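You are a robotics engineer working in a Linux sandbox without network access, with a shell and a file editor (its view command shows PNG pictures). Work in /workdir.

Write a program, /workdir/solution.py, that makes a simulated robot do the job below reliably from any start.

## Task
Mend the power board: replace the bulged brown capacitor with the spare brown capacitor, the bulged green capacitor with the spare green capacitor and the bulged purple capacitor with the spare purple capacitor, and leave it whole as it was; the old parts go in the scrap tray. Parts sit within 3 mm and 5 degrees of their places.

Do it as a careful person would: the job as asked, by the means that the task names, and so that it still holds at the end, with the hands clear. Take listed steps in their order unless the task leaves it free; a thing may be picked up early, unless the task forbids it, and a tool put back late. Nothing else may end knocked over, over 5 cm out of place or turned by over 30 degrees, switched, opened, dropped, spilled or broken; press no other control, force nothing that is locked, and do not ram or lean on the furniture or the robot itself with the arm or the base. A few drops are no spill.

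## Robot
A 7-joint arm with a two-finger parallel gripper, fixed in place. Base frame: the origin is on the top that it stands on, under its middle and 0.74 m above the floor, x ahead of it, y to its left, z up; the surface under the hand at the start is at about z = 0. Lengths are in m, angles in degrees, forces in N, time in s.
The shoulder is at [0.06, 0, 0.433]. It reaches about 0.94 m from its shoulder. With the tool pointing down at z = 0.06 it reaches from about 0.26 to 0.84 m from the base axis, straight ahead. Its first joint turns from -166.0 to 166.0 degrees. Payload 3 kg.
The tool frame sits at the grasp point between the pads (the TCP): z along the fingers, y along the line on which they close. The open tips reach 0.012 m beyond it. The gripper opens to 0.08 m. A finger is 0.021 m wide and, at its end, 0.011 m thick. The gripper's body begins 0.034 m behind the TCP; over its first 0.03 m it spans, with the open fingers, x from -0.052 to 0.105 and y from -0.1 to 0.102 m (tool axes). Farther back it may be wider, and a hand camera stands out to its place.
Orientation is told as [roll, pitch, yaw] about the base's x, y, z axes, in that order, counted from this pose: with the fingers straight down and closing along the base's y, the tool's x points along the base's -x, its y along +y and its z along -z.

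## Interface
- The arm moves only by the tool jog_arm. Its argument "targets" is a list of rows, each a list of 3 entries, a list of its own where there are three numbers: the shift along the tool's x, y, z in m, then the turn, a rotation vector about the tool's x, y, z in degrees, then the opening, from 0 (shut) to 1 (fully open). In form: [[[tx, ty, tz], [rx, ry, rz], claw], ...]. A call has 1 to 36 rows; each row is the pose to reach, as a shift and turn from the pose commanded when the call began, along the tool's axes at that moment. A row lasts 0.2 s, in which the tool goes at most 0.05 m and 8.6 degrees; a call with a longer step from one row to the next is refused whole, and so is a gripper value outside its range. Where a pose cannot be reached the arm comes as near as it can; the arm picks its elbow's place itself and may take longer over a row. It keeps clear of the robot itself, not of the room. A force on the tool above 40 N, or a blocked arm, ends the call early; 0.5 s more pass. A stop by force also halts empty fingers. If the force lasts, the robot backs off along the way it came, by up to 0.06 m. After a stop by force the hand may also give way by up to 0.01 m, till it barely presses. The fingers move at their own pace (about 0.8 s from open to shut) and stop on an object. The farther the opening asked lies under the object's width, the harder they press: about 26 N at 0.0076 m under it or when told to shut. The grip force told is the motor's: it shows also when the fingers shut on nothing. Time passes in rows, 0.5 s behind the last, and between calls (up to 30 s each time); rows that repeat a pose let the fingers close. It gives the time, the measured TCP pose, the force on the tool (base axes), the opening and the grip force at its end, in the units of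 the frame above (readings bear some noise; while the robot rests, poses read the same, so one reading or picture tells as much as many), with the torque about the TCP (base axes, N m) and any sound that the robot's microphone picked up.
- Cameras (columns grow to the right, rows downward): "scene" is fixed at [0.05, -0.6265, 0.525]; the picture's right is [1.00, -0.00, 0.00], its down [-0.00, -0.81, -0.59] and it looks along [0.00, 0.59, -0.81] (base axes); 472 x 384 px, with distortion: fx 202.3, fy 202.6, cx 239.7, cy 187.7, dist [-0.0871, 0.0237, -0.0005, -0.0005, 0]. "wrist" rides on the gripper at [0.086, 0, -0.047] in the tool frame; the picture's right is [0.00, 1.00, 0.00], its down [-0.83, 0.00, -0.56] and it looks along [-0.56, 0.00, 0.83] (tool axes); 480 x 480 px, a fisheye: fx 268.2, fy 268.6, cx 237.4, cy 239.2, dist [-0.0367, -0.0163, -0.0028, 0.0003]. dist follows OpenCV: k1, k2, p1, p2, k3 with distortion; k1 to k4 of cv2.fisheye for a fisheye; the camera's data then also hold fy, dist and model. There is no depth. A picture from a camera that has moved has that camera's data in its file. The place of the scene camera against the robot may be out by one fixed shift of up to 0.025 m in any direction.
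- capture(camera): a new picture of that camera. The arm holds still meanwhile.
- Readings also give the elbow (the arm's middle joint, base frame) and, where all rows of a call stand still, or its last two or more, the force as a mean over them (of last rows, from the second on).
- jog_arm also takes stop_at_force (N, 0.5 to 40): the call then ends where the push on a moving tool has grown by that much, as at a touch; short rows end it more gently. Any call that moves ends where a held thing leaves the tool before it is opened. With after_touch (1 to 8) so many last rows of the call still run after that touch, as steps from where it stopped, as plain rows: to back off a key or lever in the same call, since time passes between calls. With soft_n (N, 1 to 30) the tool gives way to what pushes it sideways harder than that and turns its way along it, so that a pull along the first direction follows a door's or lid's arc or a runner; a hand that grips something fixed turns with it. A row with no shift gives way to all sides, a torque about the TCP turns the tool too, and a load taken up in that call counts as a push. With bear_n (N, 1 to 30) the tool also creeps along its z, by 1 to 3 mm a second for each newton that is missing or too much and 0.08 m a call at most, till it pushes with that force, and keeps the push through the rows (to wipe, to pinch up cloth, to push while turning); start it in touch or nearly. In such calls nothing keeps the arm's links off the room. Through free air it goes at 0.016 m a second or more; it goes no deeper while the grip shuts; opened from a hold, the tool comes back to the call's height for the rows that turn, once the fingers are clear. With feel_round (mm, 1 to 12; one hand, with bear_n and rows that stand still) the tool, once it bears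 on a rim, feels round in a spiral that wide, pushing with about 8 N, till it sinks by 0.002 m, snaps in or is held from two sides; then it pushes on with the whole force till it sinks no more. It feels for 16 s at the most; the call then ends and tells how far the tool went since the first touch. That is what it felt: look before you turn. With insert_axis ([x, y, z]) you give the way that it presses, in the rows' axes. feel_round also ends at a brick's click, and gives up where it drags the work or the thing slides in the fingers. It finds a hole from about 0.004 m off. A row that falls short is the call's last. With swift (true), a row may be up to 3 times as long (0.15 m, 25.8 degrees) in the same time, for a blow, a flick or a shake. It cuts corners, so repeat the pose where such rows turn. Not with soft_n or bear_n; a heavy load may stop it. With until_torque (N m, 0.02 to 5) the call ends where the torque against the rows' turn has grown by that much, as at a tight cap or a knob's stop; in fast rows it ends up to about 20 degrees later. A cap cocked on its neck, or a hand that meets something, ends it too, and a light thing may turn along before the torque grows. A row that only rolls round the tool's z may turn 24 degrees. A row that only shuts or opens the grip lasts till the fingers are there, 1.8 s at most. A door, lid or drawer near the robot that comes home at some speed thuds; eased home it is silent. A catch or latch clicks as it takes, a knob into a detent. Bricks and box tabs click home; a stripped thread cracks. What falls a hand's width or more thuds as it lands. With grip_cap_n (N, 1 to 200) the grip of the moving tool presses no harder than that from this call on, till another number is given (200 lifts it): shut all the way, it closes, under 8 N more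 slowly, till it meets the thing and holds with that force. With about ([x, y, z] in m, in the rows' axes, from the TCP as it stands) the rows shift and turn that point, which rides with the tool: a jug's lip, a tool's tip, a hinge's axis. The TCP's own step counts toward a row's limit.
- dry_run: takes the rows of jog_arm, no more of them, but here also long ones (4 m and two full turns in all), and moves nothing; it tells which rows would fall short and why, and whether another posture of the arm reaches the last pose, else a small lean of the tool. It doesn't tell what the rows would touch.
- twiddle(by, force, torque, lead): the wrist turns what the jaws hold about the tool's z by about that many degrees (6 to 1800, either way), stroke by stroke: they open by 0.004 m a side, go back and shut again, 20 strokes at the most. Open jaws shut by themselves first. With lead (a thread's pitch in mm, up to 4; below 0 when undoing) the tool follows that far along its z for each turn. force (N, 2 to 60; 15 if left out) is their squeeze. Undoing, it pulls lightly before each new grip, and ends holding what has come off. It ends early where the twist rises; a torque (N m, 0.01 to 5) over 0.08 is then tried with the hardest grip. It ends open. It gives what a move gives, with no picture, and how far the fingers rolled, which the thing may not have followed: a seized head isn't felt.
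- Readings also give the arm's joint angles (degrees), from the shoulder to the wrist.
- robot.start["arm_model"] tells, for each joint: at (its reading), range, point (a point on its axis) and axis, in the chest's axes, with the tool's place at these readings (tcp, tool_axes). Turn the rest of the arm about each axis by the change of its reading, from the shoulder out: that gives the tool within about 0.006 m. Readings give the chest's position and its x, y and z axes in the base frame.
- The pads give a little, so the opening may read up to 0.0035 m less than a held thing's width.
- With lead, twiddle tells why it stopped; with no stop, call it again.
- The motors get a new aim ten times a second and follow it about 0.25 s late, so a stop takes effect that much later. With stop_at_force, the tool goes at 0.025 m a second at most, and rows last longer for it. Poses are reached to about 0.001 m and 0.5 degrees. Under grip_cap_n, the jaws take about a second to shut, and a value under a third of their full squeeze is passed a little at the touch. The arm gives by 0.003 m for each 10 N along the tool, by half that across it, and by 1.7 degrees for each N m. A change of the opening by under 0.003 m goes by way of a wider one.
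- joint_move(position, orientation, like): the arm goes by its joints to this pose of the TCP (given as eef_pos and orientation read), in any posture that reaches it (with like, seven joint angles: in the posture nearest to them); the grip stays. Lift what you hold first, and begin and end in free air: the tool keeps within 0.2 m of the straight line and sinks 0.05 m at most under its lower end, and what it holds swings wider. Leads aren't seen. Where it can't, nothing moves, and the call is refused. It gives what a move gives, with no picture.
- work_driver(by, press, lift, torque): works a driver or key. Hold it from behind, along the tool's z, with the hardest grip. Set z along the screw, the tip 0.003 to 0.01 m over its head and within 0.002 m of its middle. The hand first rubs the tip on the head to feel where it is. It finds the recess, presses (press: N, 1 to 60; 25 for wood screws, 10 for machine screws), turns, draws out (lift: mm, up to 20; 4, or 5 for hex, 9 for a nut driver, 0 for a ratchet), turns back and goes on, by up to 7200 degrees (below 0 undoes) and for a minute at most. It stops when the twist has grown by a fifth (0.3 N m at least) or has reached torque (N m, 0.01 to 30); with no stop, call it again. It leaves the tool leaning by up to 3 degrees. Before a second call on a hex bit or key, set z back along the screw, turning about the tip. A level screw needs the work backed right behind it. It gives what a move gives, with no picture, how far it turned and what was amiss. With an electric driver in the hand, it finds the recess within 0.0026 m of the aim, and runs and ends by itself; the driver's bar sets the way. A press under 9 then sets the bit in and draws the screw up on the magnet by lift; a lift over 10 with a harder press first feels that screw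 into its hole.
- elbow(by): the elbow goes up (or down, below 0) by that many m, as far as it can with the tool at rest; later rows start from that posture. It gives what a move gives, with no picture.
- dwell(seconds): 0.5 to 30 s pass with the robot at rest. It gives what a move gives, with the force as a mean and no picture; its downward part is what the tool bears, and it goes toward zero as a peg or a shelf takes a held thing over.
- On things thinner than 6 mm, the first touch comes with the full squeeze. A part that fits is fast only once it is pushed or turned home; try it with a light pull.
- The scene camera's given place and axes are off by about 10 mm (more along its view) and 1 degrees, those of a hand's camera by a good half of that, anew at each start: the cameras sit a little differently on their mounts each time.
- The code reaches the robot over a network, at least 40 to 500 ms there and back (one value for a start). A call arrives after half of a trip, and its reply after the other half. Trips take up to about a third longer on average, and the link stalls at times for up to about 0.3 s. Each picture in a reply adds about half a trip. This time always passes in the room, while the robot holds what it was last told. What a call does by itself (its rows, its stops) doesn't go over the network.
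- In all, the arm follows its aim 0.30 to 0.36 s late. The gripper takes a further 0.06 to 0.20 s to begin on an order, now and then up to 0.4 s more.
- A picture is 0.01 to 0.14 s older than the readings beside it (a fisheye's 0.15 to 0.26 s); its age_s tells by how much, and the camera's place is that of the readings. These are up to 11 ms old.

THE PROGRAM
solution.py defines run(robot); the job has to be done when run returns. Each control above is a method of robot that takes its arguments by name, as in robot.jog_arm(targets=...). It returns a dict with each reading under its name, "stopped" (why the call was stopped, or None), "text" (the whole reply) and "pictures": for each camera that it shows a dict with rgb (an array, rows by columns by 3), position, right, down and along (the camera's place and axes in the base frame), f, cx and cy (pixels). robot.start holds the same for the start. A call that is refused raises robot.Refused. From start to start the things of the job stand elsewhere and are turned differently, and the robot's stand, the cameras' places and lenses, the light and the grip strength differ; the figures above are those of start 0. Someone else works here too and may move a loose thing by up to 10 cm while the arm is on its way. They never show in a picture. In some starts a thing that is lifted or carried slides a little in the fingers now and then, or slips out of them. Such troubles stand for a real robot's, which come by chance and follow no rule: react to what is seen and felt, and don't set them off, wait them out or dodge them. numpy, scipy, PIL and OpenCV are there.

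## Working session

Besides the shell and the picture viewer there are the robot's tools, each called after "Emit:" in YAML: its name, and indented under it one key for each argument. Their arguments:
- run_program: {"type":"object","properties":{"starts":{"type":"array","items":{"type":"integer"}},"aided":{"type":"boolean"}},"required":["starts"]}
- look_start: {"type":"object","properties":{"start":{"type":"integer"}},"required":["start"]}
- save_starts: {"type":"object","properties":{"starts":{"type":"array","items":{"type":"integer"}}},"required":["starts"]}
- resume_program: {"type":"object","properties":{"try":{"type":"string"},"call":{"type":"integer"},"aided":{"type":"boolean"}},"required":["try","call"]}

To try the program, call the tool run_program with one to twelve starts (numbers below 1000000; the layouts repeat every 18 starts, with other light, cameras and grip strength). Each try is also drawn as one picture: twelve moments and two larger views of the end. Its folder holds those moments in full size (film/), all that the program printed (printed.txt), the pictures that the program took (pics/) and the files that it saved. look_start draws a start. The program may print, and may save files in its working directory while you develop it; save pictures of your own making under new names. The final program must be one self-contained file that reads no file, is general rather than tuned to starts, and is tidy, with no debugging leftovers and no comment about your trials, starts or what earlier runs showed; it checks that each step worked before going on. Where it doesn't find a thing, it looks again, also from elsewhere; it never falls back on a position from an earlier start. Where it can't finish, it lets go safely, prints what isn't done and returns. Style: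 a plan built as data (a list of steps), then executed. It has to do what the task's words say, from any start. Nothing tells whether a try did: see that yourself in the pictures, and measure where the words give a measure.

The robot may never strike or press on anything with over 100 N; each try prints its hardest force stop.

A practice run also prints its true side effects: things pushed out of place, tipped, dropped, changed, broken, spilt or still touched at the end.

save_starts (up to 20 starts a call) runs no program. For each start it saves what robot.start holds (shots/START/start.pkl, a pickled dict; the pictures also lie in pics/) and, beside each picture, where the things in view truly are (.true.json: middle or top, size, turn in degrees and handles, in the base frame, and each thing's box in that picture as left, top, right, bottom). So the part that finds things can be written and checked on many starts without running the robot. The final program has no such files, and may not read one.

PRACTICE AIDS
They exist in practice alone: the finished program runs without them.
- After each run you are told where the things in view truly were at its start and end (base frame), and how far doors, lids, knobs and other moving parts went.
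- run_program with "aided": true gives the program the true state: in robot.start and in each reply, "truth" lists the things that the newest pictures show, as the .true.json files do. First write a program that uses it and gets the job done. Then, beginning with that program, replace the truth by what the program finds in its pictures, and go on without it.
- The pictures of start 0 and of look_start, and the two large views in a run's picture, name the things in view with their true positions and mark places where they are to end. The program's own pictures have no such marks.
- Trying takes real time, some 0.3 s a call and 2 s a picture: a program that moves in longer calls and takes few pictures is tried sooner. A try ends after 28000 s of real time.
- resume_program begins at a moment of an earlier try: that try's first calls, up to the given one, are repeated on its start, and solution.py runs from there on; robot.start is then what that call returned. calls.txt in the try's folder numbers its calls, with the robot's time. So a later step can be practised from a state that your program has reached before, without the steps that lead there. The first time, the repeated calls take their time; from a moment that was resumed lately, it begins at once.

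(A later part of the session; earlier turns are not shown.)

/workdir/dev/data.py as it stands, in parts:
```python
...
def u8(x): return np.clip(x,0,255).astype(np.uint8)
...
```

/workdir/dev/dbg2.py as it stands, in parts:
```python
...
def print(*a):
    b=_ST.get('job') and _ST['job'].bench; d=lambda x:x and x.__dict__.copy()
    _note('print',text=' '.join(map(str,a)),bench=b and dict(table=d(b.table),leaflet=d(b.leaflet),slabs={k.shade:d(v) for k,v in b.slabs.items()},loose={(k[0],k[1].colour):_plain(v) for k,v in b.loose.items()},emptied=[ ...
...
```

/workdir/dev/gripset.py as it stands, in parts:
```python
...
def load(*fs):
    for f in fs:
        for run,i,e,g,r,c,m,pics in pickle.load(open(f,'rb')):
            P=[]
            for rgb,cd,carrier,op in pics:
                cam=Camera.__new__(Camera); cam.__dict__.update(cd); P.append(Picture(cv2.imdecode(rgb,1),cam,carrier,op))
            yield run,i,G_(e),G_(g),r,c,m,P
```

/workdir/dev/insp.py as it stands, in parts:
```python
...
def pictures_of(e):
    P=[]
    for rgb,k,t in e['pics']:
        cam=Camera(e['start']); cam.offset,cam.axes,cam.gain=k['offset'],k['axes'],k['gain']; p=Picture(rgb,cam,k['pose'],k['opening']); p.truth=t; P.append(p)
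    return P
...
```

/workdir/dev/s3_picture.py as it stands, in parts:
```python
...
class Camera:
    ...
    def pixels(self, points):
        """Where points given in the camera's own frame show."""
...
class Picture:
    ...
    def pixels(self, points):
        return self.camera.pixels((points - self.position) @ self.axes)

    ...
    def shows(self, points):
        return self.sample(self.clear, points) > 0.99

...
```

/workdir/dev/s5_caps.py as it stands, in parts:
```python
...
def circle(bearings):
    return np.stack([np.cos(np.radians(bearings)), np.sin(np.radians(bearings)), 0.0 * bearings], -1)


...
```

```bash
cd /workdir/dev; cat evc.py; cat insp.py; cat evins.py; cat low.py; cat data.py; cat dbg2.py
```

```text
"""replay all confirm() fits of logged runs"""
from data import *
from multiprocessing import Pool
import sys
KK=dict(brown=BROWN,green=GREEN,purple=PURPLE)
def one(run):
    G=shots(run); out=[]
    for j,(n,k,o) in enumerate(G.log):
        if n=='note' and k.get('name')=='fit_can' and len(k['args'][1])==1:
            c=k['args'][1][0]; can=Can(KK[c['kind']],c['centre'],c['axis']); P=[G[p[1]] for p in k['args'][0]]
            s,q=fit_can(P,[can]); old=k['value'][0]
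            out.append((run,j,c['kind'],can.standing,len(P),float(q),float(apart(s.centre,can.centre)*1000),float(k['value'][1]),float(apart(old['centre'],can.centre)*1000),float(apart(old['centre'],s.centre)*1000)))
    return out
if __name__=='__main__':
    runs=sorted(os.path.basename(os.path.dirname(f))+'/' for a in sys.argv[1:] for f in glob.glob(f'../runs/{a}_start*/log.pkl'))
    R=sum(Pool(4).map(one,runs),[]); pickle.dump(R,open('../v/evc.pkl','wb'))
    for c in KK:
        for st in (False,True):
            r=[x for x in R if x[2:4]==(c,st) and x[8]<8 and x[7]>0.1]
            if r: print(c,'standing' if st else 'lying',len(r),'new',np.percentile([x[5] for x in r],[0,2,10,50]).round(2),'old',np.percentile([x[7] for x in r],[0,2,10,50]).round(2),'shift',np.percentile([x[9] for x in r],[50,90,99,100]).round(1))
    print('gone',[(round(x[5],2),round(x[6])) for x in R if not(x[8]<8 and x[7]>0.1)])
"""collect all inspections of logged runs -> ../v/insp.pkl"""
from data import *
import sys
KK=dict(brown=BROWN,green=GREEN,purple=PURPLE)
def collect(runs):
    out=[]
    for run in runs:
        S=shots(run); L=S.log
        for i,(n,k,o) in enumerate(L):
            if n=='note' and k['tag']=='enter' and k['name']=='inspect':
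                ids=[]
                for j in range(i+1,len(L)):
                    if L[j][0]=='note': break
                    if j in S.ids: ids.append(j)
                if not ids: continue
                d=[kk['bench'] for m,kk,oo in L[:i+1] if m=='note' and kk.get('bench')]
                d=d[-1] if d else None
                out.append(dict(run=run,i=i,name=tuple(k['args'][0]),point=k['args'][1],bench=d,start=L[0][2]['pictures']['wrist'],
                    pics=[(L[j][2]['pictures']['wrist']['rgb'],L[j][1],{t['name']:t for t in L[j][2].get('truth') or []}) for j in ids]))
    return out
def pictures_of(e):
    P=[]
    for rgb,k,t in e['pics']:
        cam=Camera(e['start']); cam.offset,cam.axes,cam.gain=k['offset'],k['axes'],k['gain']; p=Picture(rgb,cam,k['pose'],k['opening']); p.truth=t; P.append(p)
    return P
def bench_from(e): return bench_at([('note',dict(bench=e['bench']),None)],0)
if __name__=='__main__':
    runs=sorted(os.path.basename(os.path.dirname(f)) for a in sys.argv[1:] for f in glob.glob(f'../runs/{a}_start*/log.pkl'))
    E=collect(runs); lay=lambda e:int(e['run'].split('start')[1])%18
    B={lay(e):dict(e['bench'],loose={},emptied=[]) for e in E if e['bench']}
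    for e in E: e['bench']=e['bench'] or B.get(lay(e))
    E=[e for e in E if e['bench']]; print(len(E)); pickle.dump(E,open('../v/insp.pkl','wb'))
"""replay inspections offline: quality of true and false fits"""
from insp import *
from multiprocessing import Pool
E=pickle.load(open('../v/insp.pkl','rb'))
def one(e):
    P=pictures_of(e); bench=bench_from(e); role,c=e['name']; kind=KK[c]; point=e['point']; floor=bench.floor_under(point)
    T=[np.array(t['centre']) for p in P for n,t in p.truth.items() if c in n and 'capacitor' in n and t['centre'][2]<0.036]
    T=[t for t in T if apart(t,point)<0.1]
    near=leads(P[:1],kind,lambda q:bench.within_reach(q)&(apart(q,point)<0.13),floor)
    near=[l for l in near if all(apart(l,bench.socket(kind,i))>1.6*kind.radius for i in (0,1))][:4]
    out=[]
    for lead in near:
        showing=[p for p in P if p.shows(lead)] or P[:1]
        heights={bench.floor_under(lead+level(h)*0.015) for h in ALL_ROUND}
        can,q=fit_can(showing,ways_to_rest(kind,P[0],lead,heights))
        d=min([apart(can.centre,t) for t in T],default=1)
        if all(apart(can.centre,bench.socket(kind,i))>1.6*kind.radius for i in (0,1)): out.append((round(float(q),2),round(float(d)*1000,1),len(showing),(can.centre*1000).round()))
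    return e['run'],e['i'],role,c,bool(T),out
if __name__=='__main__':
    R=Pool(8).map(one,E); pickle.dump(R,open('../v/evins.pkl','wb'))
    for role in ('bulged','spare'):
        for c in KK:
            rs=[r for r in R if r[2:4]==(role,c)]
            good=[max([o[0] for o in r[5] if o[1]<7],default=0) for r in rs if r[4]]
            err=[min([o[1] for o in r[5] if o[1]<7],default=np.nan) for r in rs if r[4]]
            print(role,c,len(good),'true',np.sort(good)[:8],'median',np.median(good),'err',np.nanmean(err).round(1),'not first',sum(r[4] and (not r[5] or r[5][0][1]>7) for r in rs),'false',np.sort([o[0] for r in rs for o in r[5] if o[1]>=7])[::-1][:8])
    for r in R:
        if r[4] and max([o[0] for o in r[5] if o[1]<7],default=0)<0.45 or any(o[1]>=7 and o[0]>0.28 for o in r[5]): print(r)
import pickle
R=pickle.load(open('../v/evins.pkl','rb'))
for r in R:
    if r[4] and max([o[0] for o in r[5] if o[1]<7],default=0)<0.5: print(r[:4],[(o[0],o[1],o[2],o[3].astype(int).tolist()) for o in r[5]][:2])
print('false',sorted([(o[0],r[0],r[1],r[3],o[3].astype(int).tolist()) for r in R for o in r[5] if o[1]>=7 and 0.15<o[0]<0.5],reverse=True))
import glob,pickle,os
exec(''.join(open(f'/workdir/dev/{f}').read() for f in sorted(os.listdir('/workdir/dev')) if f[0]=='s' and f[1].isdigit() and f.endswith('.py')))
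from view import sheet,log
np.set_printoptions(precision=3,suppress=True,linewidth=170)
def pose_of(o): return np.array(o['eef_pos']),axes_from_angles(o['orientation'])
class D:
    def __init__(s,n=None,run=None):
        L=log(run or (f'018_start{n}' if n<2 else f'019_start{n}' if n<10 else f'020_start{n}')+'/'); s.L=L; st=s.start=L[0][2]
        s.cam=Camera(st['pictures']['wrist'],pose_of(st)); s.scam=Camera(st['pictures']['scene']); s.scene=Picture(st['pictures']['scene']['rgb'],s.scam)
        s.P={}; s.all=[]; last=st
        for i,(c,k,o) in enumerate(L):
            if c=='T': s.T=o; s.th=k['th']
            elif c=='capture' and 'wrist' in o['pictures']:
                p=Picture(o['pictures']['wrist']['rgb'],s.cam,pose_of(last),last['opening']); p.i=i; p.truth={t['name']:t for t in o.get('truth') or []}; p.raw=o['pictures']['wrist']['rgb']; s.P.setdefault(k.get('name'),[]).append(p); s.all.append(p)
            elif isinstance(o,dict) and 'eef_pos' in o: last=o
def u8(x): return np.clip(x,0,255).astype(np.uint8)
def calibrated(n):
    import pickle
    f=f'/workdir/v/cal{n}.pkl'; d=D(n); S=d.P['survey'][:3]
    if os.path.exists(f): d.cam.offset,d.cam.axes,B=pickle.load(open(f,'rb')); B={k:Block(**v) for k,v in B.items()}
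    else:
        b=fit_rim(d.P['board']+S[:2],BOARD,find_slab(S,BOARD),(16,8,3,3),True)[0]; t=fit_rim(S,MAT,find_table(S),(8,3),sides=((1,-1),),count=120)[0]
        B=dict(board=b,table=t,foam=find_slab(S,FOAM),tray=find_slab(S,TRAY),leaflet=find_leaflet(S,t))
        pickle.dump((d.cam.offset,d.cam.axes,{k:v.__dict__ for k,v in B.items()}),open(f,'wb'))
    d.B=B; return d
def bench_of(d):
    b=Bench(); B=d.B; b.table=B['table']; b.leaflet=B['leaflet']; bd=B['board']
    b.slabs={BOARD:replace(bd,heading=bd.heading+180*(abs(wrap(bd.heading-d.T['dead power board']['yaw']))>90)),FOAM:B['foam'],TRAY:B['tray']}; b.ceiling=None
    for k in KINDS:
        t=d.T[f'spare {k.colour} capacitor']; ax=UP if t['tilt']<45 else level(t['yaw']+90); b.loose[k]=Can(k,np.array(t['centre'])+ax*0.003,ax)
    return b
class Fake:
    def __init__(s,d): s.start=d.start
def shots(run):
    """pictures of a job run by log index"""
    L=log(run); st=L[0][2]; P={}
    for i,(n,k,o) in enumerate(L):
        if n=='capture' and 'pose' in k:
            cam=Camera(st['pictures']['wrist']); cam.offset,cam.axes,cam.gain=k['offset'],k['axes'],k['gain']
            P[i]=(o,cam,k)
    class G:
        ids=list(P); log=L
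        def __getitem__(s,i):
            o,cam,k=P[i]; p=Picture(o['pictures']['wrist']['rgb'],cam,k['pose'],k['opening']); p.truth={t['name']:t for t in o.get('truth') or []}; p.i=i; p.opening=k['opening']; return p
    return G()
def bench_at(L,i):
    """the bench as logged at the last print up to log index i"""
    KK=dict(brown=BROWN,green=GREEN,purple=PURPLE); d=[k['bench'] for n,k,o in L[:i+1] if n=='note' and k.get('bench')][-1]
    b=Bench(); b.ceiling=None; b.table=Block(**d['table']); b.leaflet=Block(**d['leaflet']); b.slabs={s:Block(**d['slabs'][s.shade]) for s in (BOARD,FOAM,TRAY)}
    b.loose={(r,KK[c]):Can(KK[c],v['centre'],v['axis'],v['stripe']) for (r,c),v in d['loose'].items()}; b.emptied={(KK[c],i) for c,i in d['emptied']}
    return b
import pickle as _pk, traceback as _tb, builtins as _bi
_LOG=[]; _ST={}
def _note(tag,**k): _LOG.append(('note',dict(tag=tag,**k),None))
def print(*a):
    b=_ST.get('job') and _ST['job'].bench; d=lambda x:x and x.__dict__.copy()
    _note('print',text=' '.join(map(str,a)),bench=b and dict(table=d(b.table),leaflet=d(b.leaflet),slabs={k.shade:d(v) for k,v in b.slabs.items()},loose={(k[0],k[1].colour):_plain(v) for k,v in b.loose.items()},emptied=[(k.colour,i) for k,i in b.emptied]))
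_ji=Job.__init__
def _jinit(s,r): _ST['job']=s; _ji(s,r)
Job.__init__=_jinit
class Rec:
    def __init__(s, r): s.r=r; s.start=r.start; s.Refused=r.Refused; _LOG.append(('start',{},r.start)); s.n=0
    def __getattr__(s, n):
        def f(**k):
            try: o=getattr(s.r,n)(**k); s.n+=1
            except s.r.Refused as e:
                _LOG.append((n,dict(k,call=s.n),'REFUSED '+str(e))); raise
            _LOG.append((n,dict(k,call=s.n),_packed(o))); return o
        return f
def _plain(x):
    if isinstance(x,Kind): return x.colour
    if isinstance(x,Slab): return x.shade
    if isinstance(x,Picture): return ('picture',getattr(x,'index',None))
    if isinstance(x,(Can,Grip,Block)): return {k:_plain(v) for k,v in x.__dict__.items()}
    if isinstance(x,(list,tuple)): return [_plain(v) for v in x[:8]]
    if isinstance(x,(int,float,str,np.ndarray,np.generic,type(None))): return x
    return type(x).__name__
def _wrap(f,name,enter=False):
    def g(*a,**k):
        if enter: _note('enter',name=name,args=_plain(a[1:]))
        r=f(*a,**k)
        if not enter: _note('result',name=name,args=_plain(a),value=_plain(r))
        return r
    return g
for _n in 'fit_can locate_grip find_roll lid_at find_holes right_way_round find_slab stripe_of'.split(): globals()[_n]=_wrap(globals()[_n],_n)
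for _n in [m for m in 'pick_up lever_out lay_at_edge take_by_top stand_in_foam plug push_in put_down recover drags'.split() if hasattr(Job,m)]: setattr(Job,_n,_wrap(getattr(Job,_n),_n,True))
for _n in 'inspect survey find_again find_stripe'.split(): setattr(Eyes,_n,_wrap(getattr(Eyes,_n),_n,True))
for _s in PLAN: _s[1][:]=[_wrap(f,f.__name__,True) for f in _s[1]]
_pic=Eyes.picture
def _picture(self):
    p=_pic(self); p.index=len(_LOG)-1; _LOG[-1][1].update(offset=self.camera.offset,axes=self.camera.axes,pose=p.carrier,opening=self.arm.opening,gain=self.camera.gain); return p
Eyes.picture=_picture
def _packed(o):
    if not isinstance(o,dict) or not o.get('pictures'): return o
    return dict(o,pictures={c:dict(p,rgb=cv2.imencode('.png',np.asarray(p['rgb'],np.uint8))[1].tobytes()) for c,p in o['pictures'].items()})
_run=run
def run(robot):
    import time; t0=time.process_time()
    try: _run(Rec(robot))
    except Exception: print('CRASH',_tb.format_exc())
    finally:
        import resource; _pk.dump(_LOG,open('log.pkl','wb')); T=[k['text'] for n,k,o in _LOG if n=='note' and k['tag']=='print']
        _bi.print(sum(t.startswith('Done') for t in T),'of',len(PLAN),'cpu',round(time.process_time()-t0),'MB',resource.getrusage(0).ru_maxrss//1000,[t for t in T if not t.startswith('Done')])
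```

```bash
cd /workdir/dev; cat s6_hand.py s4_find.py
```

```text
# --------------------------------------------------------------------------- tops, stripes and holes

@dataclass
class Grip:
    """How a capacitor stands in the fingers, in the tool frame: the middle of its top, its lean about the line
    on which they close, and the bearing of its stripe."""
    kind: Kind
    top: np.ndarray
    lean: float = 0.0
    roll: float = 0.0
    measured: bool = False

    @property
    def axes(self):
        """Its own axes: x towards the stripe, z from the legs to the top."""
        return turn("y", self.lean) @ turn("z", self.roll) @ np.diag([1.0, -1.0, -1.0])

    def points(self, local):
        return self.top + local @ self.axes.T

    def tool_pose(self, foot, stripe):
        """The tool's pose that stands the body on `foot` with the stripe towards that heading."""
        axes = turn("z", stripe) @ self.axes.T
        return foot + self.kind.length * UP - axes @ self.top, axes


def step_across(picture, image, pixels):
    """How an image's values fall from a pixel inside a curve, which runs round its middle, to one outside."""
    normals = unit(np.gradient(pixels, axis=0)[:, ::-1] * [1, -1])
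    normals *= np.sign((normals * (pixels - pixels.mean(0))).sum())
    return picture.read(image, pixels - normals) - picture.read(image, pixels + normals)


def lid_contrast(picture, pixels):
    """How clearly a metal top ends at this closed curve, from 0 to about 1."""
    whiteness = picture.whiteness
    inside = picture.read(whiteness, (pixels + pixels.mean(0)) / 2).mean()
    return np.sqrt(np.maximum(step_across(picture, whiteness, pixels), 0) / (inside + 25)).mean()


def foot_contrast(picture, pixels):
    """How clearly the colour changes across this arc, from 0 to about 1."""
    change = np.linalg.norm(step_across(picture, np.sqrt(picture.smooth + 5), pixels), axis=1)
    return np.sqrt(change / 5).mean()


def best_of(score, grid, step):
    """The values that score best: the best of a grid, then polished."""
    start = np.array(max(grid, key=score), float)
    simplex = start + step * np.eye(len(start) + 1, len(start))
    return minimize(lambda values: -score(values), start, method="Nelder-Mead",
                    options=dict(initial_simplex=simplex, xatol=0.02, fatol=1e-4)).x


def cross_match(picture, grip, shift=0.0):
    """How well the dark lines on a held top agree with a cross at 45 degrees to the stripe (-1 to 1)."""
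    radius = grip.kind.radius * LID
    middle, *arms = picture.pixels_on_tool(grip.points(np.vstack([np.zeros(3), circle(np.array([45, 135])) * radius])))
    arms = np.array(arms) - middle
    corner = np.round(middle).astype(int) - 25
    pixels = picture.grid[corner[1]:corner[1] + 51, corner[0]:corner[0] + 51].reshape(-1, 2)
    weights = np.clip((0.8 - np.linalg.norm((pixels - middle) @ np.linalg.inv(arms), axis=1)) / 0.15, 0, 1)
    pixels, weights = pixels[weights > 0], weights[weights > 0]
    gaps = (pixels - middle - shift) @ unit(arms[:, ::-1] * [1, -1]).T
    lines = np.exp(-gaps ** 2 / 1.6).max(1)
    x, y = ((pixels - middle) / 20).T
    shading = np.column_stack([x * 0 + 1, x, y, x * x, x * y, y * y]) * weights[:, None]
    both = np.column_stack([lines, -picture.rgb[pixels[:, 1], pixels[:, 0]].sum(1)]) * weights[:, None]
    both -= shading @ np.linalg.lstsq(shading, both, rcond=None)[0]
    return float(unit(both[:, 0]) @ unit(both[:, 1]))


def locate_grip(pictures, expected):
    """The place and lean of a held capacitor from its top and the rim of its foot, and how clear the top's rim is.

    One camera tells no depth, so the top is taken to have slid along the fingers only."""
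    kind = expected.kind
    lid = circle(np.arange(30, 331, 10)) * kind.radius * LID
    foot = circle(np.arange(-55, 56, 5)) * (kind.radius - FOOT_ROUNDING) - kind.length * UP

    def moved(values):
        return replace(expected, top=expected.top + np.array([0, *values[:2]]) / 1000, lean=expected.lean + values[3],
                       roll=expected.roll + 3 * values[4])

    def contrast(measure, points):
        return np.mean([measure(picture, picture.pixels_on_tool(points)) for picture in pictures])

    def clarity(values):
        return contrast(lid_contrast, moved(values).points(lid * (1 + values[2] / 20)))

    def top_score(values):
        return (clarity(values) + 0.3 * np.mean([cross_match(picture, moved(values)) for picture in pictures])
                - 0.012 * np.sqrt(1 + (np.array(values[:4]) / [1.0, 2.0, 1.0, 2.0]) ** 2).sum())

    def whole_score(values):
        return top_score(values) + 0.5 * contrast(foot_contrast, replace(moved(values), roll=0.0).points(foot))

    slides_and_rolls = lattice([0], np.arange(-10, 14, 0.5), [0], [0], np.arange(-12, 13, 4)).reshape(-1, 5)
    first = best_of(top_score, slides_and_rolls, 0.7)
    values = best_of(whole_score, [[*first[:3], lean, first[4]] for lean in np.arange(-25, 25.1, 1)], 0.7)
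    return replace(moved(values), roll=expected.roll), clarity(values)


def find_roll(pictures, grip):
    """The grip with its stripe's bearing made exact by the cross on the top, and how well the cross shows."""
    def score(values):
        turned = replace(grip, roll=grip.roll + values[0])
        return np.mean([cross_match(picture, turned, np.array(values[1:]) / 5) for picture in pictures])

    values = best_of(score, lattice(np.arange(-42, 43, 6), [0], [-5, 0, 5]).reshape(-1, 3), 2.0)
    return replace(grip, roll=grip.roll + values[0]), score(values)


def lid_at(picture, kind, top):
    """For a capacitor that should stand with its top here: how far off the top shows and how clearly."""
    rim = circle(np.arange(0, 360, 10)) * kind.radius * LID

    def score(shift):
        return lid_contrast(picture, picture.pixels(top + np.append(shift, 0) / 1000 + rim))

    shift = best_of(score, lattice(*[np.arange(-6, 6.1, 1)] * 2).reshape(-1, 2), 0.5)
    return np.linalg.norm(shift) / 1000, score(shift)


def top_tint(pictures, kind, top):
    """The tint of a capacitor's top: grey on a sound one, rust red on a bulged one."""
    disc = top + circle(np.arange(0, 360, 30)) * np.array([0.15, 0.3, 0.45])[:, None, None] * kind.radius
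    tints = [picture.sample(picture.tint, disc).mean((0, 1)) for picture in pictures if picture.shows(disc).all()]
    return np.median(tints, axis=0) if tints else np.full(2, np.nan)


def find_holes(picture, middle, heading, pitch):
    """The middle of a pair of holes near where it should be, and how dark they are (0 to about 1)."""
    red = np.log(picture.smooth[..., 0] + 10)
    darkness = cv2.GaussianBlur(cv2.morphologyEx(red, cv2.MORPH_BLACKHAT, np.ones((13, 13))), (0, 0), 1.2)
    places = middle + lattice(*[np.arange(-25, 26) * 1e-4] * 2, [0.0]).reshape(-1, 3)
    holes = places + level(heading) * pitch / 2 * np.array([-1, 1])[:, None, None]
    scores = np.sqrt(picture.sample(darkness, holes).prod(0)) * picture.shows(holes).all(0)
    return places[scores.argmax()], scores.max()


# --------------------------------------------------------------------------- finding the large things

@dataclass(frozen=True)
class Slab:
    """A thing with a level, oblong top.  Its rim shows best in the given mix of red, green and blue."""
    shade: str
    half: tuple
    top: float
    mix: tuple
    glossy: bool = False


BOARD = Slab("board", (0.0998, 0.0698), 0.0298, (1, 0, -1), glossy=True)
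FOAM = Slab("foam", (0.065, 0.03), 0.013, (1, 0, 0))
TRAY = Slab("tray", (0.075, 0.055), 0.028, (1, -1, 0))
MAT = Slab("mat", (0.9, 0.33), 0.0, (-1, 0, 1))
LEAFLET_HALF, LEAFLET_HEIGHT = (0.21, 0.097), 0.265
CELL = 0.003


def plan_view(pictures, shade, points):
    """For each point, how many pictures show it in that shade, and how many show it at all."""
    matching, showing = np.zeros((2,) + points.shape[:-1])
    for picture in pictures:
        pixels = picture.pixels(points)
        matching += picture.read(picture.mask(shade), pixels)
        showing += picture.read(picture.clear, pixels)
    return matching, showing


def rim_of(block, sides=((0, 1), (0, -1), (1, 1), (1, -1)), count=30):
    """Points along the sides (axis, sign) of a block's top, and the directions that lead out there."""
    outward = np.repeat([np.eye(3)[axis] * sign for axis, sign in sides], count, axis=0)
    along = np.cross(UP, outward) * np.tile(np.linspace(-0.9, 0.9, count), len(sides))[:, None]
    return block.world((outward + along) * [*block.half, 0]), outward @ turn("z", block.heading).T


def rim_hits(picture, slab, points, outward, reach):
    """Search across the expected rim for the true one: its pixels, their normals, and which were found."""
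    pixels = picture.pixels(points)
    normals = (picture.pixels(points + 1e-3 * np.cross(UP, outward)) - pixels)[:, ::-1] * [1, -1]
    normals *= np.sign((normals * (picture.pixels(points + 1e-3 * outward) - pixels)).sum(1))[:, None]
    normals /= np.linalg.norm(normals, axis=1, keepdims=True) + 1e-12
    steps = np.arange(-reach - 2, reach + 2.01, 0.25)
    lines = pixels[:, None] + normals[:, None] * steps[:, None]

    def beside(image, shift):
        return picture.read(image, lines + shift * normals[:, None])

    contrast = picture.rgb @ np.array(slab.mix, np.float32)
    inside = picture.mask(slab.shade, "glare") if slab.glossy else picture.mask(slab.shade)
    fall = beside(contrast, -1) - beside(contrast, 1)
    fitting = (beside(inside, -3) > 0.5) & (beside(inside, 3.5) < 0.5) & (beside(picture.clear, 5) > 0.99)
    best = np.argmax(fall * fitting * (np.abs(steps) <= reach), axis=1)[:, None]
    peak = np.take_along_axis(fall * fitting, best, 1)
    weight = np.maximum(fall - peak / 2, 0) * (np.abs(steps - steps[best]) <= 2) + 1e-9
    return pixels + normals * np.average(steps * np.ones_like(weight), 1, weight)[:, None], normals, peak[:, 0] > 10


def fit_rim(pictures, slab, block, reaches=(8, 3), calibrate=False, **rim):
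    """Shift and turn a block onto the rim in the pictures, and with `calibrate` the camera on the hand too.

    Returns the block and, for each picture and side, how many points of the rim agree with it."""
    camera = pictures[0].camera
    offset, axes = camera.offset, camera.axes

    def placed(change):
        if calibrate:
            camera.offset, camera.axes = offset + change[4:7] / 1000, axes @ turn_by(change[7:] / 4)
        return replace(block, centre=block.centre[:2] + change[:2] / 1000, heading=block.heading + change[2] / 2)

    def misses(change):
        points = rim_of(placed(change), **rim)[0]
        return np.array([(((picture.pixels(points) - pixels) * normals).sum(1) + np.tanh(change[3])) * found
                         for picture, (pixels, normals, found) in zip(pictures, hits)])

    change = np.zeros(10 if calibrate else 4)
    restraint = np.array([0.02, 0.02, 0.02, 1.5] + [0.03] * 6)[:len(change)]
    for reach in reaches:
        hits = [rim_hits(picture, slab, *rim_of(placed(change), **rim), reach) for picture in pictures]
        change = least_squares(lambda x: np.append(misses(x), x * restraint), change,
                               loss="soft_l1" if reach > 3 else "cauchy", f_scale=max(reach / 8, 0.3)).x
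    agree = (np.abs(misses(change)) < 1) & np.array([found for _, _, found in hits])
    return placed(change), agree.reshape(len(pictures), -1, rim.get("count", 30)).sum(2)


def find_slab(pictures, slab):
    """The slab as a block, from the picture that shows it whole and best; None if none does."""
    found = []
    for picture in pictures:
        mask = cv2.morphologyEx(picture.mask(slab.shade).astype(np.uint8), cv2.MORPH_CLOSE, np.ones((3, 3)))
        mask = cv2.morphologyEx(mask, cv2.MORPH_OPEN, np.ones((3, 3)))
        for contour in cv2.findContours(mask, cv2.RETR_EXTERNAL, cv2.CHAIN_APPROX_NONE)[0]:
            outline = picture.on_plane(contour[:, 0].astype(float), slab.top)[:, :2].astype(np.float32)
            centre, size, heading = cv2.minAreaRect(outline)
            misfit = np.abs(np.sort(size)[::-1] / 2 / slab.half - 1).max()
            if misfit < 0.2 and cv2.contourArea(outline) > 0.7 * size[0] * size[1]:
                block = Block(np.array(centre), heading + 90 * (size[0] < size[1]), slab.half, slab.top)
                points, outward = rim_of(block)
                around = (points + 0.035 * outward) * [1, 1, 0]
                if picture.sample(picture.mask("mat"), around).mean() > 0.3:
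                    block, agree = fit_rim([picture], slab, block)
                    found.append((agree.sum() - 200 * misfit, block))
    return max(found, key=lambda entry: entry[0])[1] if found else None


def find_table(pictures):
    """The table as a block whose -y side is the front edge: the longest straight border of the mat."""
    span = np.arange(-1.2, 1.2, 2 * CELL)
    points = lattice(span, span, [0.0])[:, :, 0]
    matching, showing = plan_view(pictures, "mat", points)
    parts, count = ndimage.label(ndimage.binary_opening(matching > 0.5, iterations=3))
    if not count:
        return None
    sizes = np.bincount(parts.ravel())[1:]
    mat = np.isin(parts, 1 + np.flatnonzero(sizes > 0.15 * sizes.max()))
    border = points[mat & ndimage.binary_dilation(~mat & (showing > 0.5)) & ndimage.binary_erosion(showing > 0.5)]
    lines = []
    for heading in np.arange(0, 360, 0.5):
        depth = border @ level(heading + 90)
        edge = np.percentile(depth, 2)
        lines.append(((np.abs(depth - edge - 0.004) < 0.008).sum() * (abs(edge) < 0.4), heading, edge))
    _, heading, edge = max(lines)
    along = np.sign((points[mat] @ level(heading)).mean()) * (MAT.half[0] - 0.2)
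    return Block(level(heading) * along + level(heading + 90) * (edge + MAT.half[1]), heading, MAT.half, 0.0)


def table_cells(table):
    return table.world(lattice(*(np.arange(-half, half, CELL) for half in table.half), [0.0])[:, :, 0])


def find_leaflet(pictures, table):
    """The leaflet's footprint, from the long line on which its paper meets the mat."""
    cells = table_cells(table)
    (mat, showing), (paper, _) = plan_view(pictures, "mat", cells), plan_view(pictures, "paper", cells)
    contrast = ((paper - mat) / np.maximum(showing, 1)).astype(np.float32)
    window = lattice(*[np.arange(-75, 76) * CELL] * 2)
    best = (0.3, None)
    for twist in np.arange(-30, 30.1, 1.5):
        along, behind = np.moveaxis(window @ turn("z", twist)[:2, :2], -1, 0)
        kernel = np.sign(behind) * (np.abs(behind) < 0.012) * (np.abs(along) < LEAFLET_HALF[0])
        score = cv2.filter2D(contrast, -1, kernel / np.abs(kernel).sum(), borderType=cv2.BORDER_CONSTANT)
        if score.max() > best[0]:
            heading, foot = table.heading + twist, cells[np.unravel_index(score.argmax(), score.shape)]
            centre = foot + level(heading + 90) * LEAFLET_HALF[1]
            best = (score.max(), Block(centre, heading, LEAFLET_HALF, LEAFLET_HEIGHT))
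    return best[1]
```

```bash
cd /workdir/dev; python - <<'E'
import pickle
R=pickle.load(open('../v/evc.pkl','rb'))
for x in sorted(R,key=lambda x:x[5])[:25]: print(x[0],x[1],x[2],'standing' if x[3] else 'lying',x[4],'new q %.2f shift %.1f  old q %.2f shift %.1f'%x[5:9])
E
time python insp.py 032 035 040 041 042 043 044 045 046; time python evins.py > ../v/ev1.txt; head -6 ../v/ev1.txt; python low.py
```

```text
041_start25/ 276 brown lying 1 new q 0.00 shift 2.8  old q 0.29 shift 7.0
042_start18/ 279 green lying 1 new q 0.00 shift 37.4  old q 0.00 shift 38.4
042_start303/ 140 brown lying 1 new q 0.00 shift 98.4  old q 0.00 shift 114.1
044_start0/ 272 green standing 1 new q 0.25 shift 3.7  old q 0.19 shift 2.5
044_start11/ 485 green standing 1 new q 0.27 shift 1.6  old q 0.22 shift 1.3
046_start1015/ 623 green standing 1 new q 0.28 shift 0.1  old q 0.27 shift 0.2
043_start6/ 225 brown lying 1 new q 0.36 shift 0.3  old q 0.33 shift 0.3
043_start1/ 345 brown lying 1 new q 0.36 shift 1.6  old q 0.35 shift 2.6
046_start1014/ 151 brown lying 1 new q 0.37 shift 0.8  old q 0.33 shift 0.7
041_start27/ 142 brown lying 1 new q 0.38 shift 0.5  old q 0.38 shift 0.3
046_start1015/ 564 green standing 1 new q 0.40 shift 0.2  old q 0.25 shift 0.2
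046_start1015/ 737 green standing 1 new q 0.40 shift 0.4  old q 0.25 shift 0.4
046_start1015/ 795 green standing 1 new q 0.41 shift 0.2  old q 0.26 shift 0.1
046_start1018/ 454 green standing 3 new q 0.41 shift 0.5  old q 0.29 shift 0.5
046_start1015/ 679 green standing 1 new q 0.41 shift 0.3  old q 0.26 shift 0.2
046_start1018/ 524 green standing 3 new q 0.41 shift 0.2  old q 0.29 shift 0.2
046_start1018/ 595 green standing 3 new q 0.41 shift 0.2  old q 0.29 shift 0.1
046_start1018/ 489 green standing 3 new q 0.42 shift 0.4  old q 0.29 shift 0.4
046_start1018/ 630 green standing 3 new q 0.42 shift 0.0  old q 0.29 shift 0.1
046_start1018/ 419 green standing 3 new q 0.42 shift 0.3  old q 0.29 shift 0.3
046_start1018/ 560 green standing 3 new q 0.42 shift 0.5  old q 0.30 shift 0.5
044_start2/ 668 green lying 1 new q 0.42 shift 1.4  old q 0.39 shift 1.5
046_start1014/ 192 brown lying 1 new q 0.43 shift 0.8  old q 0.40 shift 1.0
044_start12/ 299 brown lying 1 new q 0.43 shift 8.9  old q 0.40 shift 8.8
046_start1015/ 599 green standing 3 new q 0.43 shift 0.3  old q 0.33 shift 0.3
602
bulged brown 71 true [0.5  0.52 0.53 0.54 0.55 0.55 0.55 0.56] median 0.85 err 2.3 not first 0 false [0.89 0.89 0.88 0.88 0.88 0.87 0.83 0.82]
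bulged green 56 true [0.   0.12 0.46 0.48 0.5  0.52 0.56 0.57] median 0.755 err 1.7 not first 3 false [0.85 0.84 0.8  0.8  0.79 0.79 0.78 0.75]
bulged purple 59 true [0.59 0.6  0.66 0.67 0.74 0.76 0.76 0.77] median 0.82 err 1.9 not first 0 false [0.86 0.86 0.84 0.84 0.83 0.83 0.83 0.83]
spare brown 92 true [0.54 0.57 0.57 0.58 0.59 0.6  0.6  0.6 ] median 0.81 err 2.7 not first 0 false [0.87 0.87 0.86 0.85 0.84 0.84 0.83 0.82]
spare green 76 true [0.5  0.53 0.55 0.56 0.61 0.62 0.62 0.62] median 0.805 err 2.5 not first 0 false [0.9  0.86 0.81 0.79 0.79 0.78 0.77 0.76]
spare purple 99 true [0.31 0.44 0.55 0.62 0.7  0.74 0.75 0.75] median 0.83 err 2.6 not first 4 false [0.88 0.88 0.88 0.87 0.86 0.82 0.81 0.81]
('035_start12', 440, 'spare', 'purple') [(0.44, 3.6, 2, [450, -310, 9]), (0.79, 71.2, 2, [496, -252, 11])]
('043_start0', 281, 'bulged', 'green') [(0.48, 2.1, 2, [83, -523, 9]), (0.0, 113.1, 2, [179, -578, 16])]
('043_start0', 330, 'bulged', 'green') [(0.0, 112.0, 2, [178, -578, 14]), (0.0, 125.8, 2, [148, -415, 11])]
('043_start0', 400, 'bulged', 'green') [(0.0, 111.5, 2, [178, -577, 15]), (0.0, 129.2, 2, [171, -429, 34])]
('044_start2', 524, 'bulged', 'green') [(0.46, 2.0, 2, [515, 50, 13]), (0.0, 94.5, 2, [424, 26, 13])]
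('045_start10', 157, 'spare', 'purple') [(0.79, 86.7, 2, [628, 38, 11]), (0.31, 2.6, 2, [585, -36, 9])]
false [(0.49, '046_start1018', 531, 'green', [555, -96, 25]), (0.49, '040_start17', 143, 'purple', [406, -430, 17]), (0.47, '046_start1018', 601, 'green', [555, -96, 26]), (0.47, '046_start1014', 131, 'brown', [560, 147, 15]), (0.46, '046_start1008', 275, 'green', [83, -524, 8]), (0.41, '046_start1015', 630, 'green', [525, -97, 25]), (0.38, '045_start13', 203, 'purple', [404, 417, 11]), (0.38, '044_start2', 278, 'brown', [485, -149, 19]), (0.37, '044_start11', 177, 'brown', [696, 47, 8]), (0.36, '044_start2', 248, 'brown', [328, -46, 38]), (0.35, '044_start2', 289, 'brown', [484, -149, 19]), (0.33, '041_start25', 210, 'brown', [711, 211, 9]), (0.32, '043_start1', 327, 'brown', [314, 204, 43]), (0.27, '041_start18', 54, 'brown', [96, -529, 15]), (0.26, '046_start1013', 327, 'brown', [618, 160, 14]), (0.26, '041_start25', 282, 'brown', [516, 67, 14]), (0.23, '044_start15', 263, 'brown', [371, -117, 49]), (0.21, '046_start1008', 72, 'brown', [97, -528, 13]), (0.21, '044_start11', 177, 'brown', [589, 89, 10]), (0.2, '041_start25', 173, 'brown', [490, -58, 6]), (0.2, '041_start25', 173, 'brown', [490, -58, 6]), (0.19, '043_start9', 52, 'brown', [578, 42, 18]), (0.18, '041_start25', 210, 'brown', [863, 175, 16]), (0.17, '046_start1013', 292, 'brown', [563, 128, 10]), (0.17, '044_start15', 339, 'brown', [373, -122, 40]), (0.17, '044_start15', 339, 'brown', [338, -106, 33]), (0.16, '046_start1013', 469, 'brown', [578, 126, 9]), (0.16, '046_start1013', 397, 'brown', [581, 126, 9]), (0.16, '044_start13', 173, 'brown', [331, 153, 31]), (0.16, '043_start9', 52, 'brown', [545, 124, 10]), (0.16, '042_start18', 55, 'brown', [80, -522, 17]), (0.16, '042_start101', 192, 'brown', [359,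 88, 43]), (0.16, '032_start9', 69, 'brown', [544, 124, 10])]
real	0m34.684s
user	0m31.706s
sys	0m2.748s

real	3m49.643s
user	7m30.938s
sys	0m2.285s
```

```bash
cd /workdir/dev; cat > t.py <<'E'
from insp import *
E=pickle.load(open('../v/insp.pkl','rb')); R=pickle.load(open('../v/evins.pkl','rb'))
ims=[]
for e,r in zip(E,R):
    if r[0].startswith('046'): continue
    for o in r[5]:
        if o[1]>=7 and o[0]>0.25:
            P=pictures_of(e); pt=o[3]/1000; p=[p for p in P if p.shows(pt)][-1:] or P[:1]; p=p[0]
            x,y=p.pixels(pt).astype(int); im=np.pad(u8(p.rgb),((70,70),(70,70),(0,0)))[max(y,0):max(y,0)+140,max(x,0):max(x,0)+140].copy()
            if im.shape[:2]!=(140,140): continue
            im=cv2.resize(im,(200,200)); cv2.circle(im,(100,100),3,(255,255,0),1)
            cv2.putText(im,f'{r[0][:3]}_{r[0][9:]} {r[1]} {r[3]}',(2,12),0,0.42,(255,255,255),1); cv2.putText(im,f'{o[0]} first={r[5][0] is o} d={o[1]:.0f}',(2,195),0,0.42,(255,255,255),1); ims.append((o[0],im))
ims.sort(key=lambda x:x[0]); print(len(ims)); ims=[i for _,i in ims][:32]
while len(ims)%8: ims.append(ims[0]*0)
cv2.imwrite('../v/b.png',np.vstack([np.hstack(ims[i:i+8]) for i in range(0,len(ims),8)])[...,::-1])
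E
python t.py
```

```text
55
```

View /workdir/v/b.png

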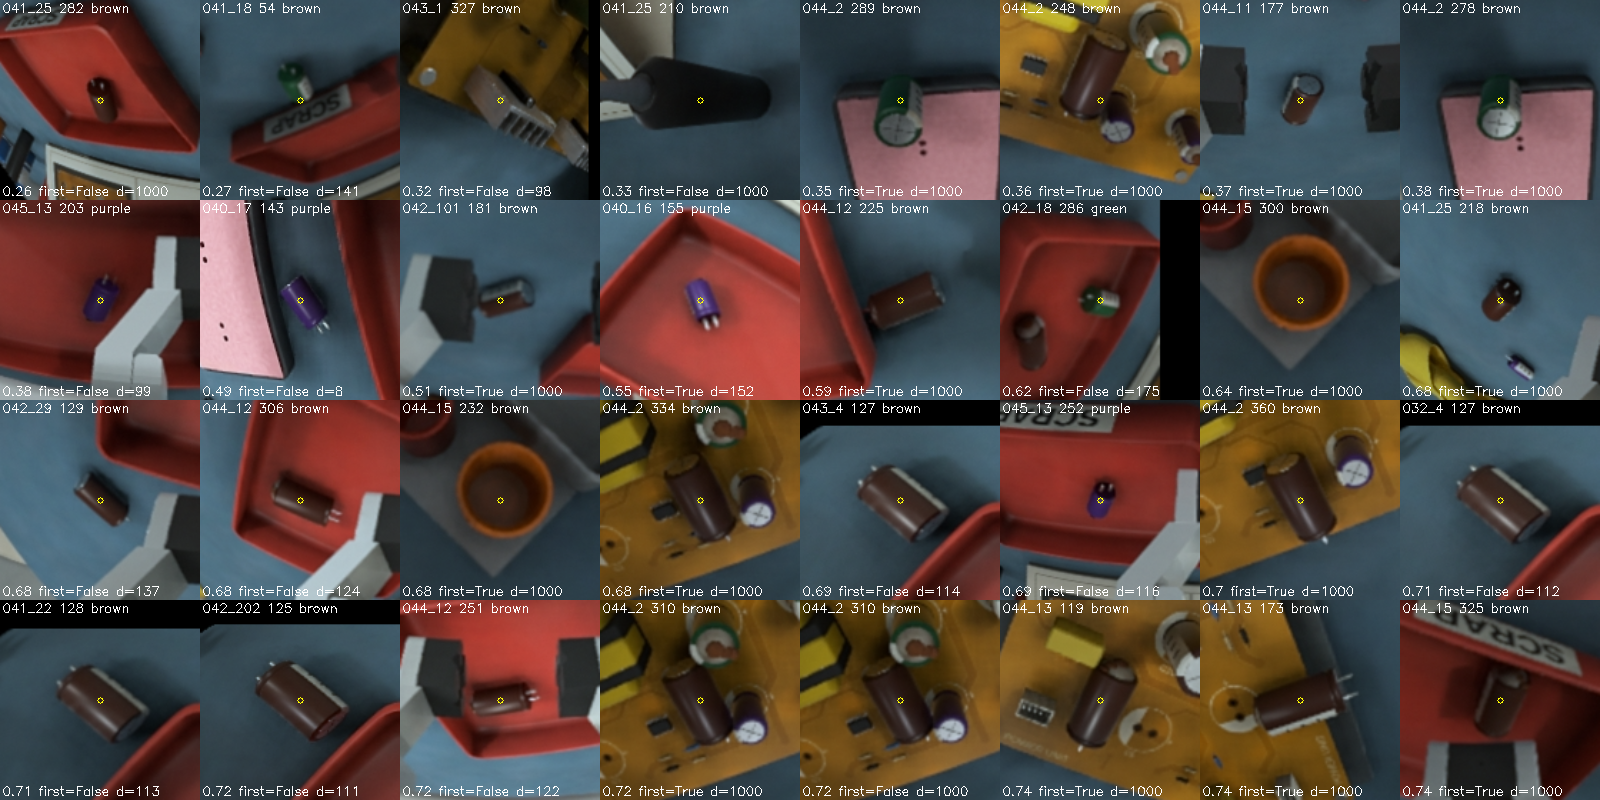

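```bash
cd /workdir/dev; cat s7_bench.py; cat > t.py <<'E'
from insp import *
E=pickle.load(open('../v/insp.pkl','rb')); R=pickle.load(open('../v/evins.pkl','rb'))
for e,r in zip(E,R):
    if r[0].startswith('044_start15'): print(r[1],r[2:4],e['point'].round(3),r[5])
E
python t.py; cat ../runs/044_start15/printed.txt | cut -c1-1500
```

```text
# --------------------------------------------------------------------------- what stands on the table

BOARD_PARTS = [  # middle, half sizes and top of the base plate, the transformer, the heat sinks and the low parts
    ((0.0, 0.0), (0.112, 0.082), 0.007),
    ((0.004, 0.013), (0.017, 0.018), 0.057),
    ((0.0, 0.058), (0.08, 0.012), 0.063),
    ((-0.072, 0.0), (0.014, 0.052), 0.048),
]
TRAY_FLOOR = 0.004
STORE_HEIGHT = 0.14


class Bench:
    """What has been seen on the table.  Until all large things are, the space under `ceiling` counts as taken."""

    def __init__(self):
        self.table = self.leaflet = None
        self.ceiling = LEAFLET_HEIGHT + 0.015
        self.slabs, self.loose, self.emptied = {}, {}, set()

    @property
    def inward(self):
        return self.table.heading + 90

    def from_edge(self, along, depth):
        """The point on the table this far along the front edge from the robot, and this far in from it."""
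        foot = self.table.local(np.zeros(3))[0]
        return self.table.world(np.array([foot - np.sign(foot) * along, depth - self.table.half[1], 0.0]))

    def socket(self, kind, index):
        return self.slabs[BOARD].world(np.array([*kind.sockets[index], 0.0]))

    def fixtures(self, ignoring=None):
        """Blocks for the board, the trays and the leaflet, but for one socket's capacitor."""
        board, foam, tray, leaflet = self.slabs[BOARD], self.slabs[FOAM], self.slabs[TRAY], self.leaflet
        blocks = [board, foam, replace(foam, half=(0.07, 0.035), top=0.007)]
        blocks += [Block(board.world(np.array([*middle, 0])), board.heading, half, top)
                   for middle, half, top in BOARD_PARTS]
        blocks += [Block(self.socket(kind, index), 0.0, (kind.radius,) * 2, BOARD.top + kind.length + BULGE,
                         rounding=kind.radius)
                   for kind in KINDS for index in (0, 1) if (kind, index) not in self.emptied | {ignoring}]
        for x, y in ((1, 0), (-1, 0), (0, 1), (0, -1)):
            middle = np.array([x * (tray.half[0] - 0.002), y * (tray.half[1] - 0.002), 0])
            blocks.append(replace(tray, centre=tray.world(middle), half=np.where([x, y], 0.002, tray.half)))
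        return blocks + [replace(leaflet, half=(leaflet.half[0] + 0.015, leaflet.half[1] * (1 - 0.8 * share)),
                                 top=leaflet.top * (share + 0.125)) for share in np.arange(8) / 8]

    def things(self, ignoring=None):
        """Blocks for all that stands on the table, but for one loose capacitor or one socket's."""
        return self.fixtures(ignoring) + [can.block() for name, can in self.loose.items() if name != ignoring]

    def surroundings(self):
        """Blocks for the table, the wall behind it, the door behind the robot and the bottles beside the leaflet."""
        back = self.table.local(self.leaflet.centre)[1] + self.table.half[1] if self.leaflet else 2 * self.table.half[1]
        return [self.table, Block(self.from_edge(0.7, back + 0.41), self.table.heading, (1.2, 0.3), 2.0),
                Block(self.from_edge(-0.5, back + 0.26), self.table.heading, (0.5, 0.3), 2.0),
                Block(self.from_edge(1.1, back + 0.1), self.table.heading, (0.42, 0.17), STORE_HEIGHT)]

    def distance(self, points):
        gaps = [block.distance(points) for block in self.surroundings() + ([] if self.ceiling else self.things())]
        return np.min(gaps + ([points[..., 2] - self.ceiling] if self.ceiling else []), axis=0)

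    def finger_room(self, pose, opening, ignoring):
        """The gap between the fingers and all but what they grasp and what they stand on."""
        points = pose[0] + fingers(opening, 8)[:, :3] @ pose[1].T + 0.003 * UP
        return min((block.distance(points).min() for block in self.things(ignoring)
                    if block.distance_in_plan(pose[0]) < 0.06), default=0.02)

    def room_in_plan(self, points, floor, ignoring, for_hand=False):
        """How far points keep from the table's edge and from what rises above a floor.

        With `for_hand`, the room that fingers and palm take beside tall things is left out."""
        def taken(block):
            return 0.1 if block.top > 0.08 else 0.011 if block.top > floor + 0.016 else 0.0

        gaps = [block.distance_in_plan(points) - for_hand * taken(block)
                for block in self.things(ignoring) + ROBOT_STAND[:1] if block.top > floor + 0.002]
        return np.min(gaps + [-self.table.distance_in_plan(points)])

    def hides(self, target, eye):
        """Whether something stands close before a point, or nearly so, as seen from a camera's place."""
        ahead = np.arange(0.004, 0.06, 0.002)
        sight, clearance = target + np.outer(ahead, unit(eye - target)), np.minimum(ahead / 3, 0.004)
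        return self.ceiling is None and any((block.distance(sight) < clearance).any() for block in self.fixtures())

    def floor_under(self, point):
        """The height of what a loose thing at this place rests on."""
        floors = ((BOARD, BOARD.top), (FOAM, FOAM.top), (TRAY, TRAY_FLOOR))
        return max([height for slab, height in floors if self.slabs[slab].distance_in_plan(point) < 0], default=0.0)

    def rim_under(self, can):
        """If a capacitor stands wedged at the rim of the foam's tray, the way that rim runs; else None."""
        foam = self.slabs[FOAM]
        outside = np.abs(foam.local(can.centre)) - foam.half
        if can.standing and -0.018 < outside.max() < 0.012:
            return level(foam.heading + 90 * outside.argmin())
        return None

    def within_reach(self, points):
        """Which points lie on the table between the robot, the leaflet and the end of the arm's reach."""
        ahead = points @ unit(self.from_edge(1.0, 0.0) - self.from_edge(0.0, 0.0))
        return ((self.table.distance_in_plan(points) < -0.002)
                & (ahead > 0.14) & (np.linalg.norm(points, axis=-1) < 0.88)
                & (self.leaflet.local(points)[..., 1] < -self.leaflet.half[1] - 0.005)
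                & (ROBOT_STAND[0].distance_in_plan(points) > 0.01))

    def on_open_table(self, points):
        return (self.within_reach(points) & (self.slabs[BOARD].distance_in_plan(points) > 0.018)
                & (self.slabs[TRAY].distance_in_plan(points) > 0))


50 ('spare', 'brown') [ 0.736 -0.164  0.009] [(0.79, 2.6, 2, array([ 736., -167.,    9.])), (0.0, 218.2, 2, array([ 517., -143.,    9.])), (0.0, 79.2, 2, array([709., -91.,   3.])), (-0.13, 126.1, 2, array([684., -50.,   3.]))]
64 ('spare', 'green') [ 0.71  -0.088  0.008] [(0.89, 2.5, 2, array([711., -90.,   8.])), (0.0, 45.7, 2, array([692., -49.,   4.])), (0.0, 78.7, 2, array([ 735., -165.,   10.]))]
77 ('spare', 'purple') [ 0.691 -0.047  0.007] [(0.88, 3.3, 2, array([694., -48.,   8.])), (-0.39, 88.3, 2, array([628.,  14.,   5.])), (0.0, 46.8, 2, array([712., -90.,   9.])), (0.0, 123.7, 2, array([ 737., -163.,   14.]))]
118 ('bulged', 'brown') [0.587 0.056 0.038] [(0.86, 3.6, 2, array([600.,  37.,  12.])), (-0.32, 83.7, 2, array([528.,  86.,   8.])), (-0.31, 56.0, 2, array([560.,  -3.,  14.])), (-0.69, 110.6, 2, array([656., 133.,  10.]))]
209 ('spare', 'brown') [ 0.516 -0.205  0.235] [(-0.61, 1000.0, 2, array([539., -96.,   3.]))]
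232 ('spare', 'brown') [0.859 0.137 0.009] [(0.68, 1000.0, 1, array([881., 140.,   9.])), (0.0, 1000.0, 1, array([798.,  76.,   9.]))]
239 ('spare', 'brown') [ 0.618 -0.059  0.009] [(0.84, 1000.0, 1, array([598.,  36.,  13.])), (0.84, 1000.0, 1, array([598.,  36.,  13.])), (-0.39, 1000.0, 2, array([ 617., -137.,    6.])), (0.87, 1000.0, 1, array([597.,  38.,   9.]))]
251 ('spare', 'brown') [ 0.693 -0.05   0.009] [(0.81, 1000.0, 2, array([599.,  36.,  14.])), (0.82, 1000.0, 2, array([598.,  36.,  13.])), (-0.5, 1000.0, 2, array([648.,  20.,   3.])), (-0.16, 1000.0, 2, array([694., -48.,   5.]))]
263 ('spare', 'brown') [ 0.314 -0.056  0.03 ] [(0.23, 1000.0, 2, array([ 371., -117.,   49.])), (0.02, 1000.0, 2, array([354., -73.,  42.])), (0.0, 1000.0, 2, array([386., -29.,  47.])), (0.0, 1000.0, 2, array([318., -53.,  54.]))]
276 ('spare', 'brown') [0.603 0.062 0.028] [(0.57, 3.5, 2, array([600.,  37.,  13.])), (-0.27, 89.9, 2, array([686.,  51.,  -2.])), (-0.35, 83.7, 2, array([523.,  78.,   9.])), (-0.31, 103.5, 1, array([645., 131.,  16.]))]
300 ('spare', 'brown') [0.86  0.135 0.009] [(0.64, 1000.0, 1, array([880., 137.,   9.])), (0.0, 1000.0, 1, array([799.,  75.,   9.]))]
307 ('spare', 'brown') [0.209 0.194 0.009] [(-0.54, 1000.0, 2, array([271., 132.,   6.])), (0.15, 1000.0, 2, array([201., 204.,  23.]))]
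325 ('spare', 'brown') [ 0.696 -0.049  0.009] [(0.74, 1000.0, 2, array([596.,  39.,  11.])), (0.77, 1000.0, 2, array([595.,  40.,   9.])), (0.0, 1000.0, 2, array([713., -93.,   0.])), (0.0, 1000.0, 2, array([695., -48.,  10.]))]
339 ('spare', 'brown') [ 0.314 -0.056  0.03 ] [(0.17, 1000.0, 2, array([ 373., -122.,   40.])), (0.0, 1000.0, 2, array([306.,   5.,  46.])), (0.17, 1000.0, 2, array([ 338., -106.,   33.])), (0.1, 1000.0, 2, array([355., -72.,  43.]))]
354 ('spare', 'brown') [0.603 0.062 0.028] [(0.83, 5.0, 2, array([601.,  36.,  15.])), (-0.53, 91.1, 2, array([688.,  49.,   8.])), (-0.49, 55.1, 2, array([564.,  -5.,   1.])), (-0.25, 107.7, 2, array([649., 133.,  14.]))]
6 of 12 cpu 36 MB 261 ['DROP spare brown [ 516. -205.  235.]', 'the fingers are empty', 'the spare brown capacitor has slipped out of the fingers', 'the spare brown capacitor is not to be seen', 'Not done: seat the spare brown capacitor; put the bulged green capacitor in the scrap tray; seat the spare green capacitor; put the bulged purple capacitor in the scrap tray; seat the spare purple capacitor; check the mended board']
```

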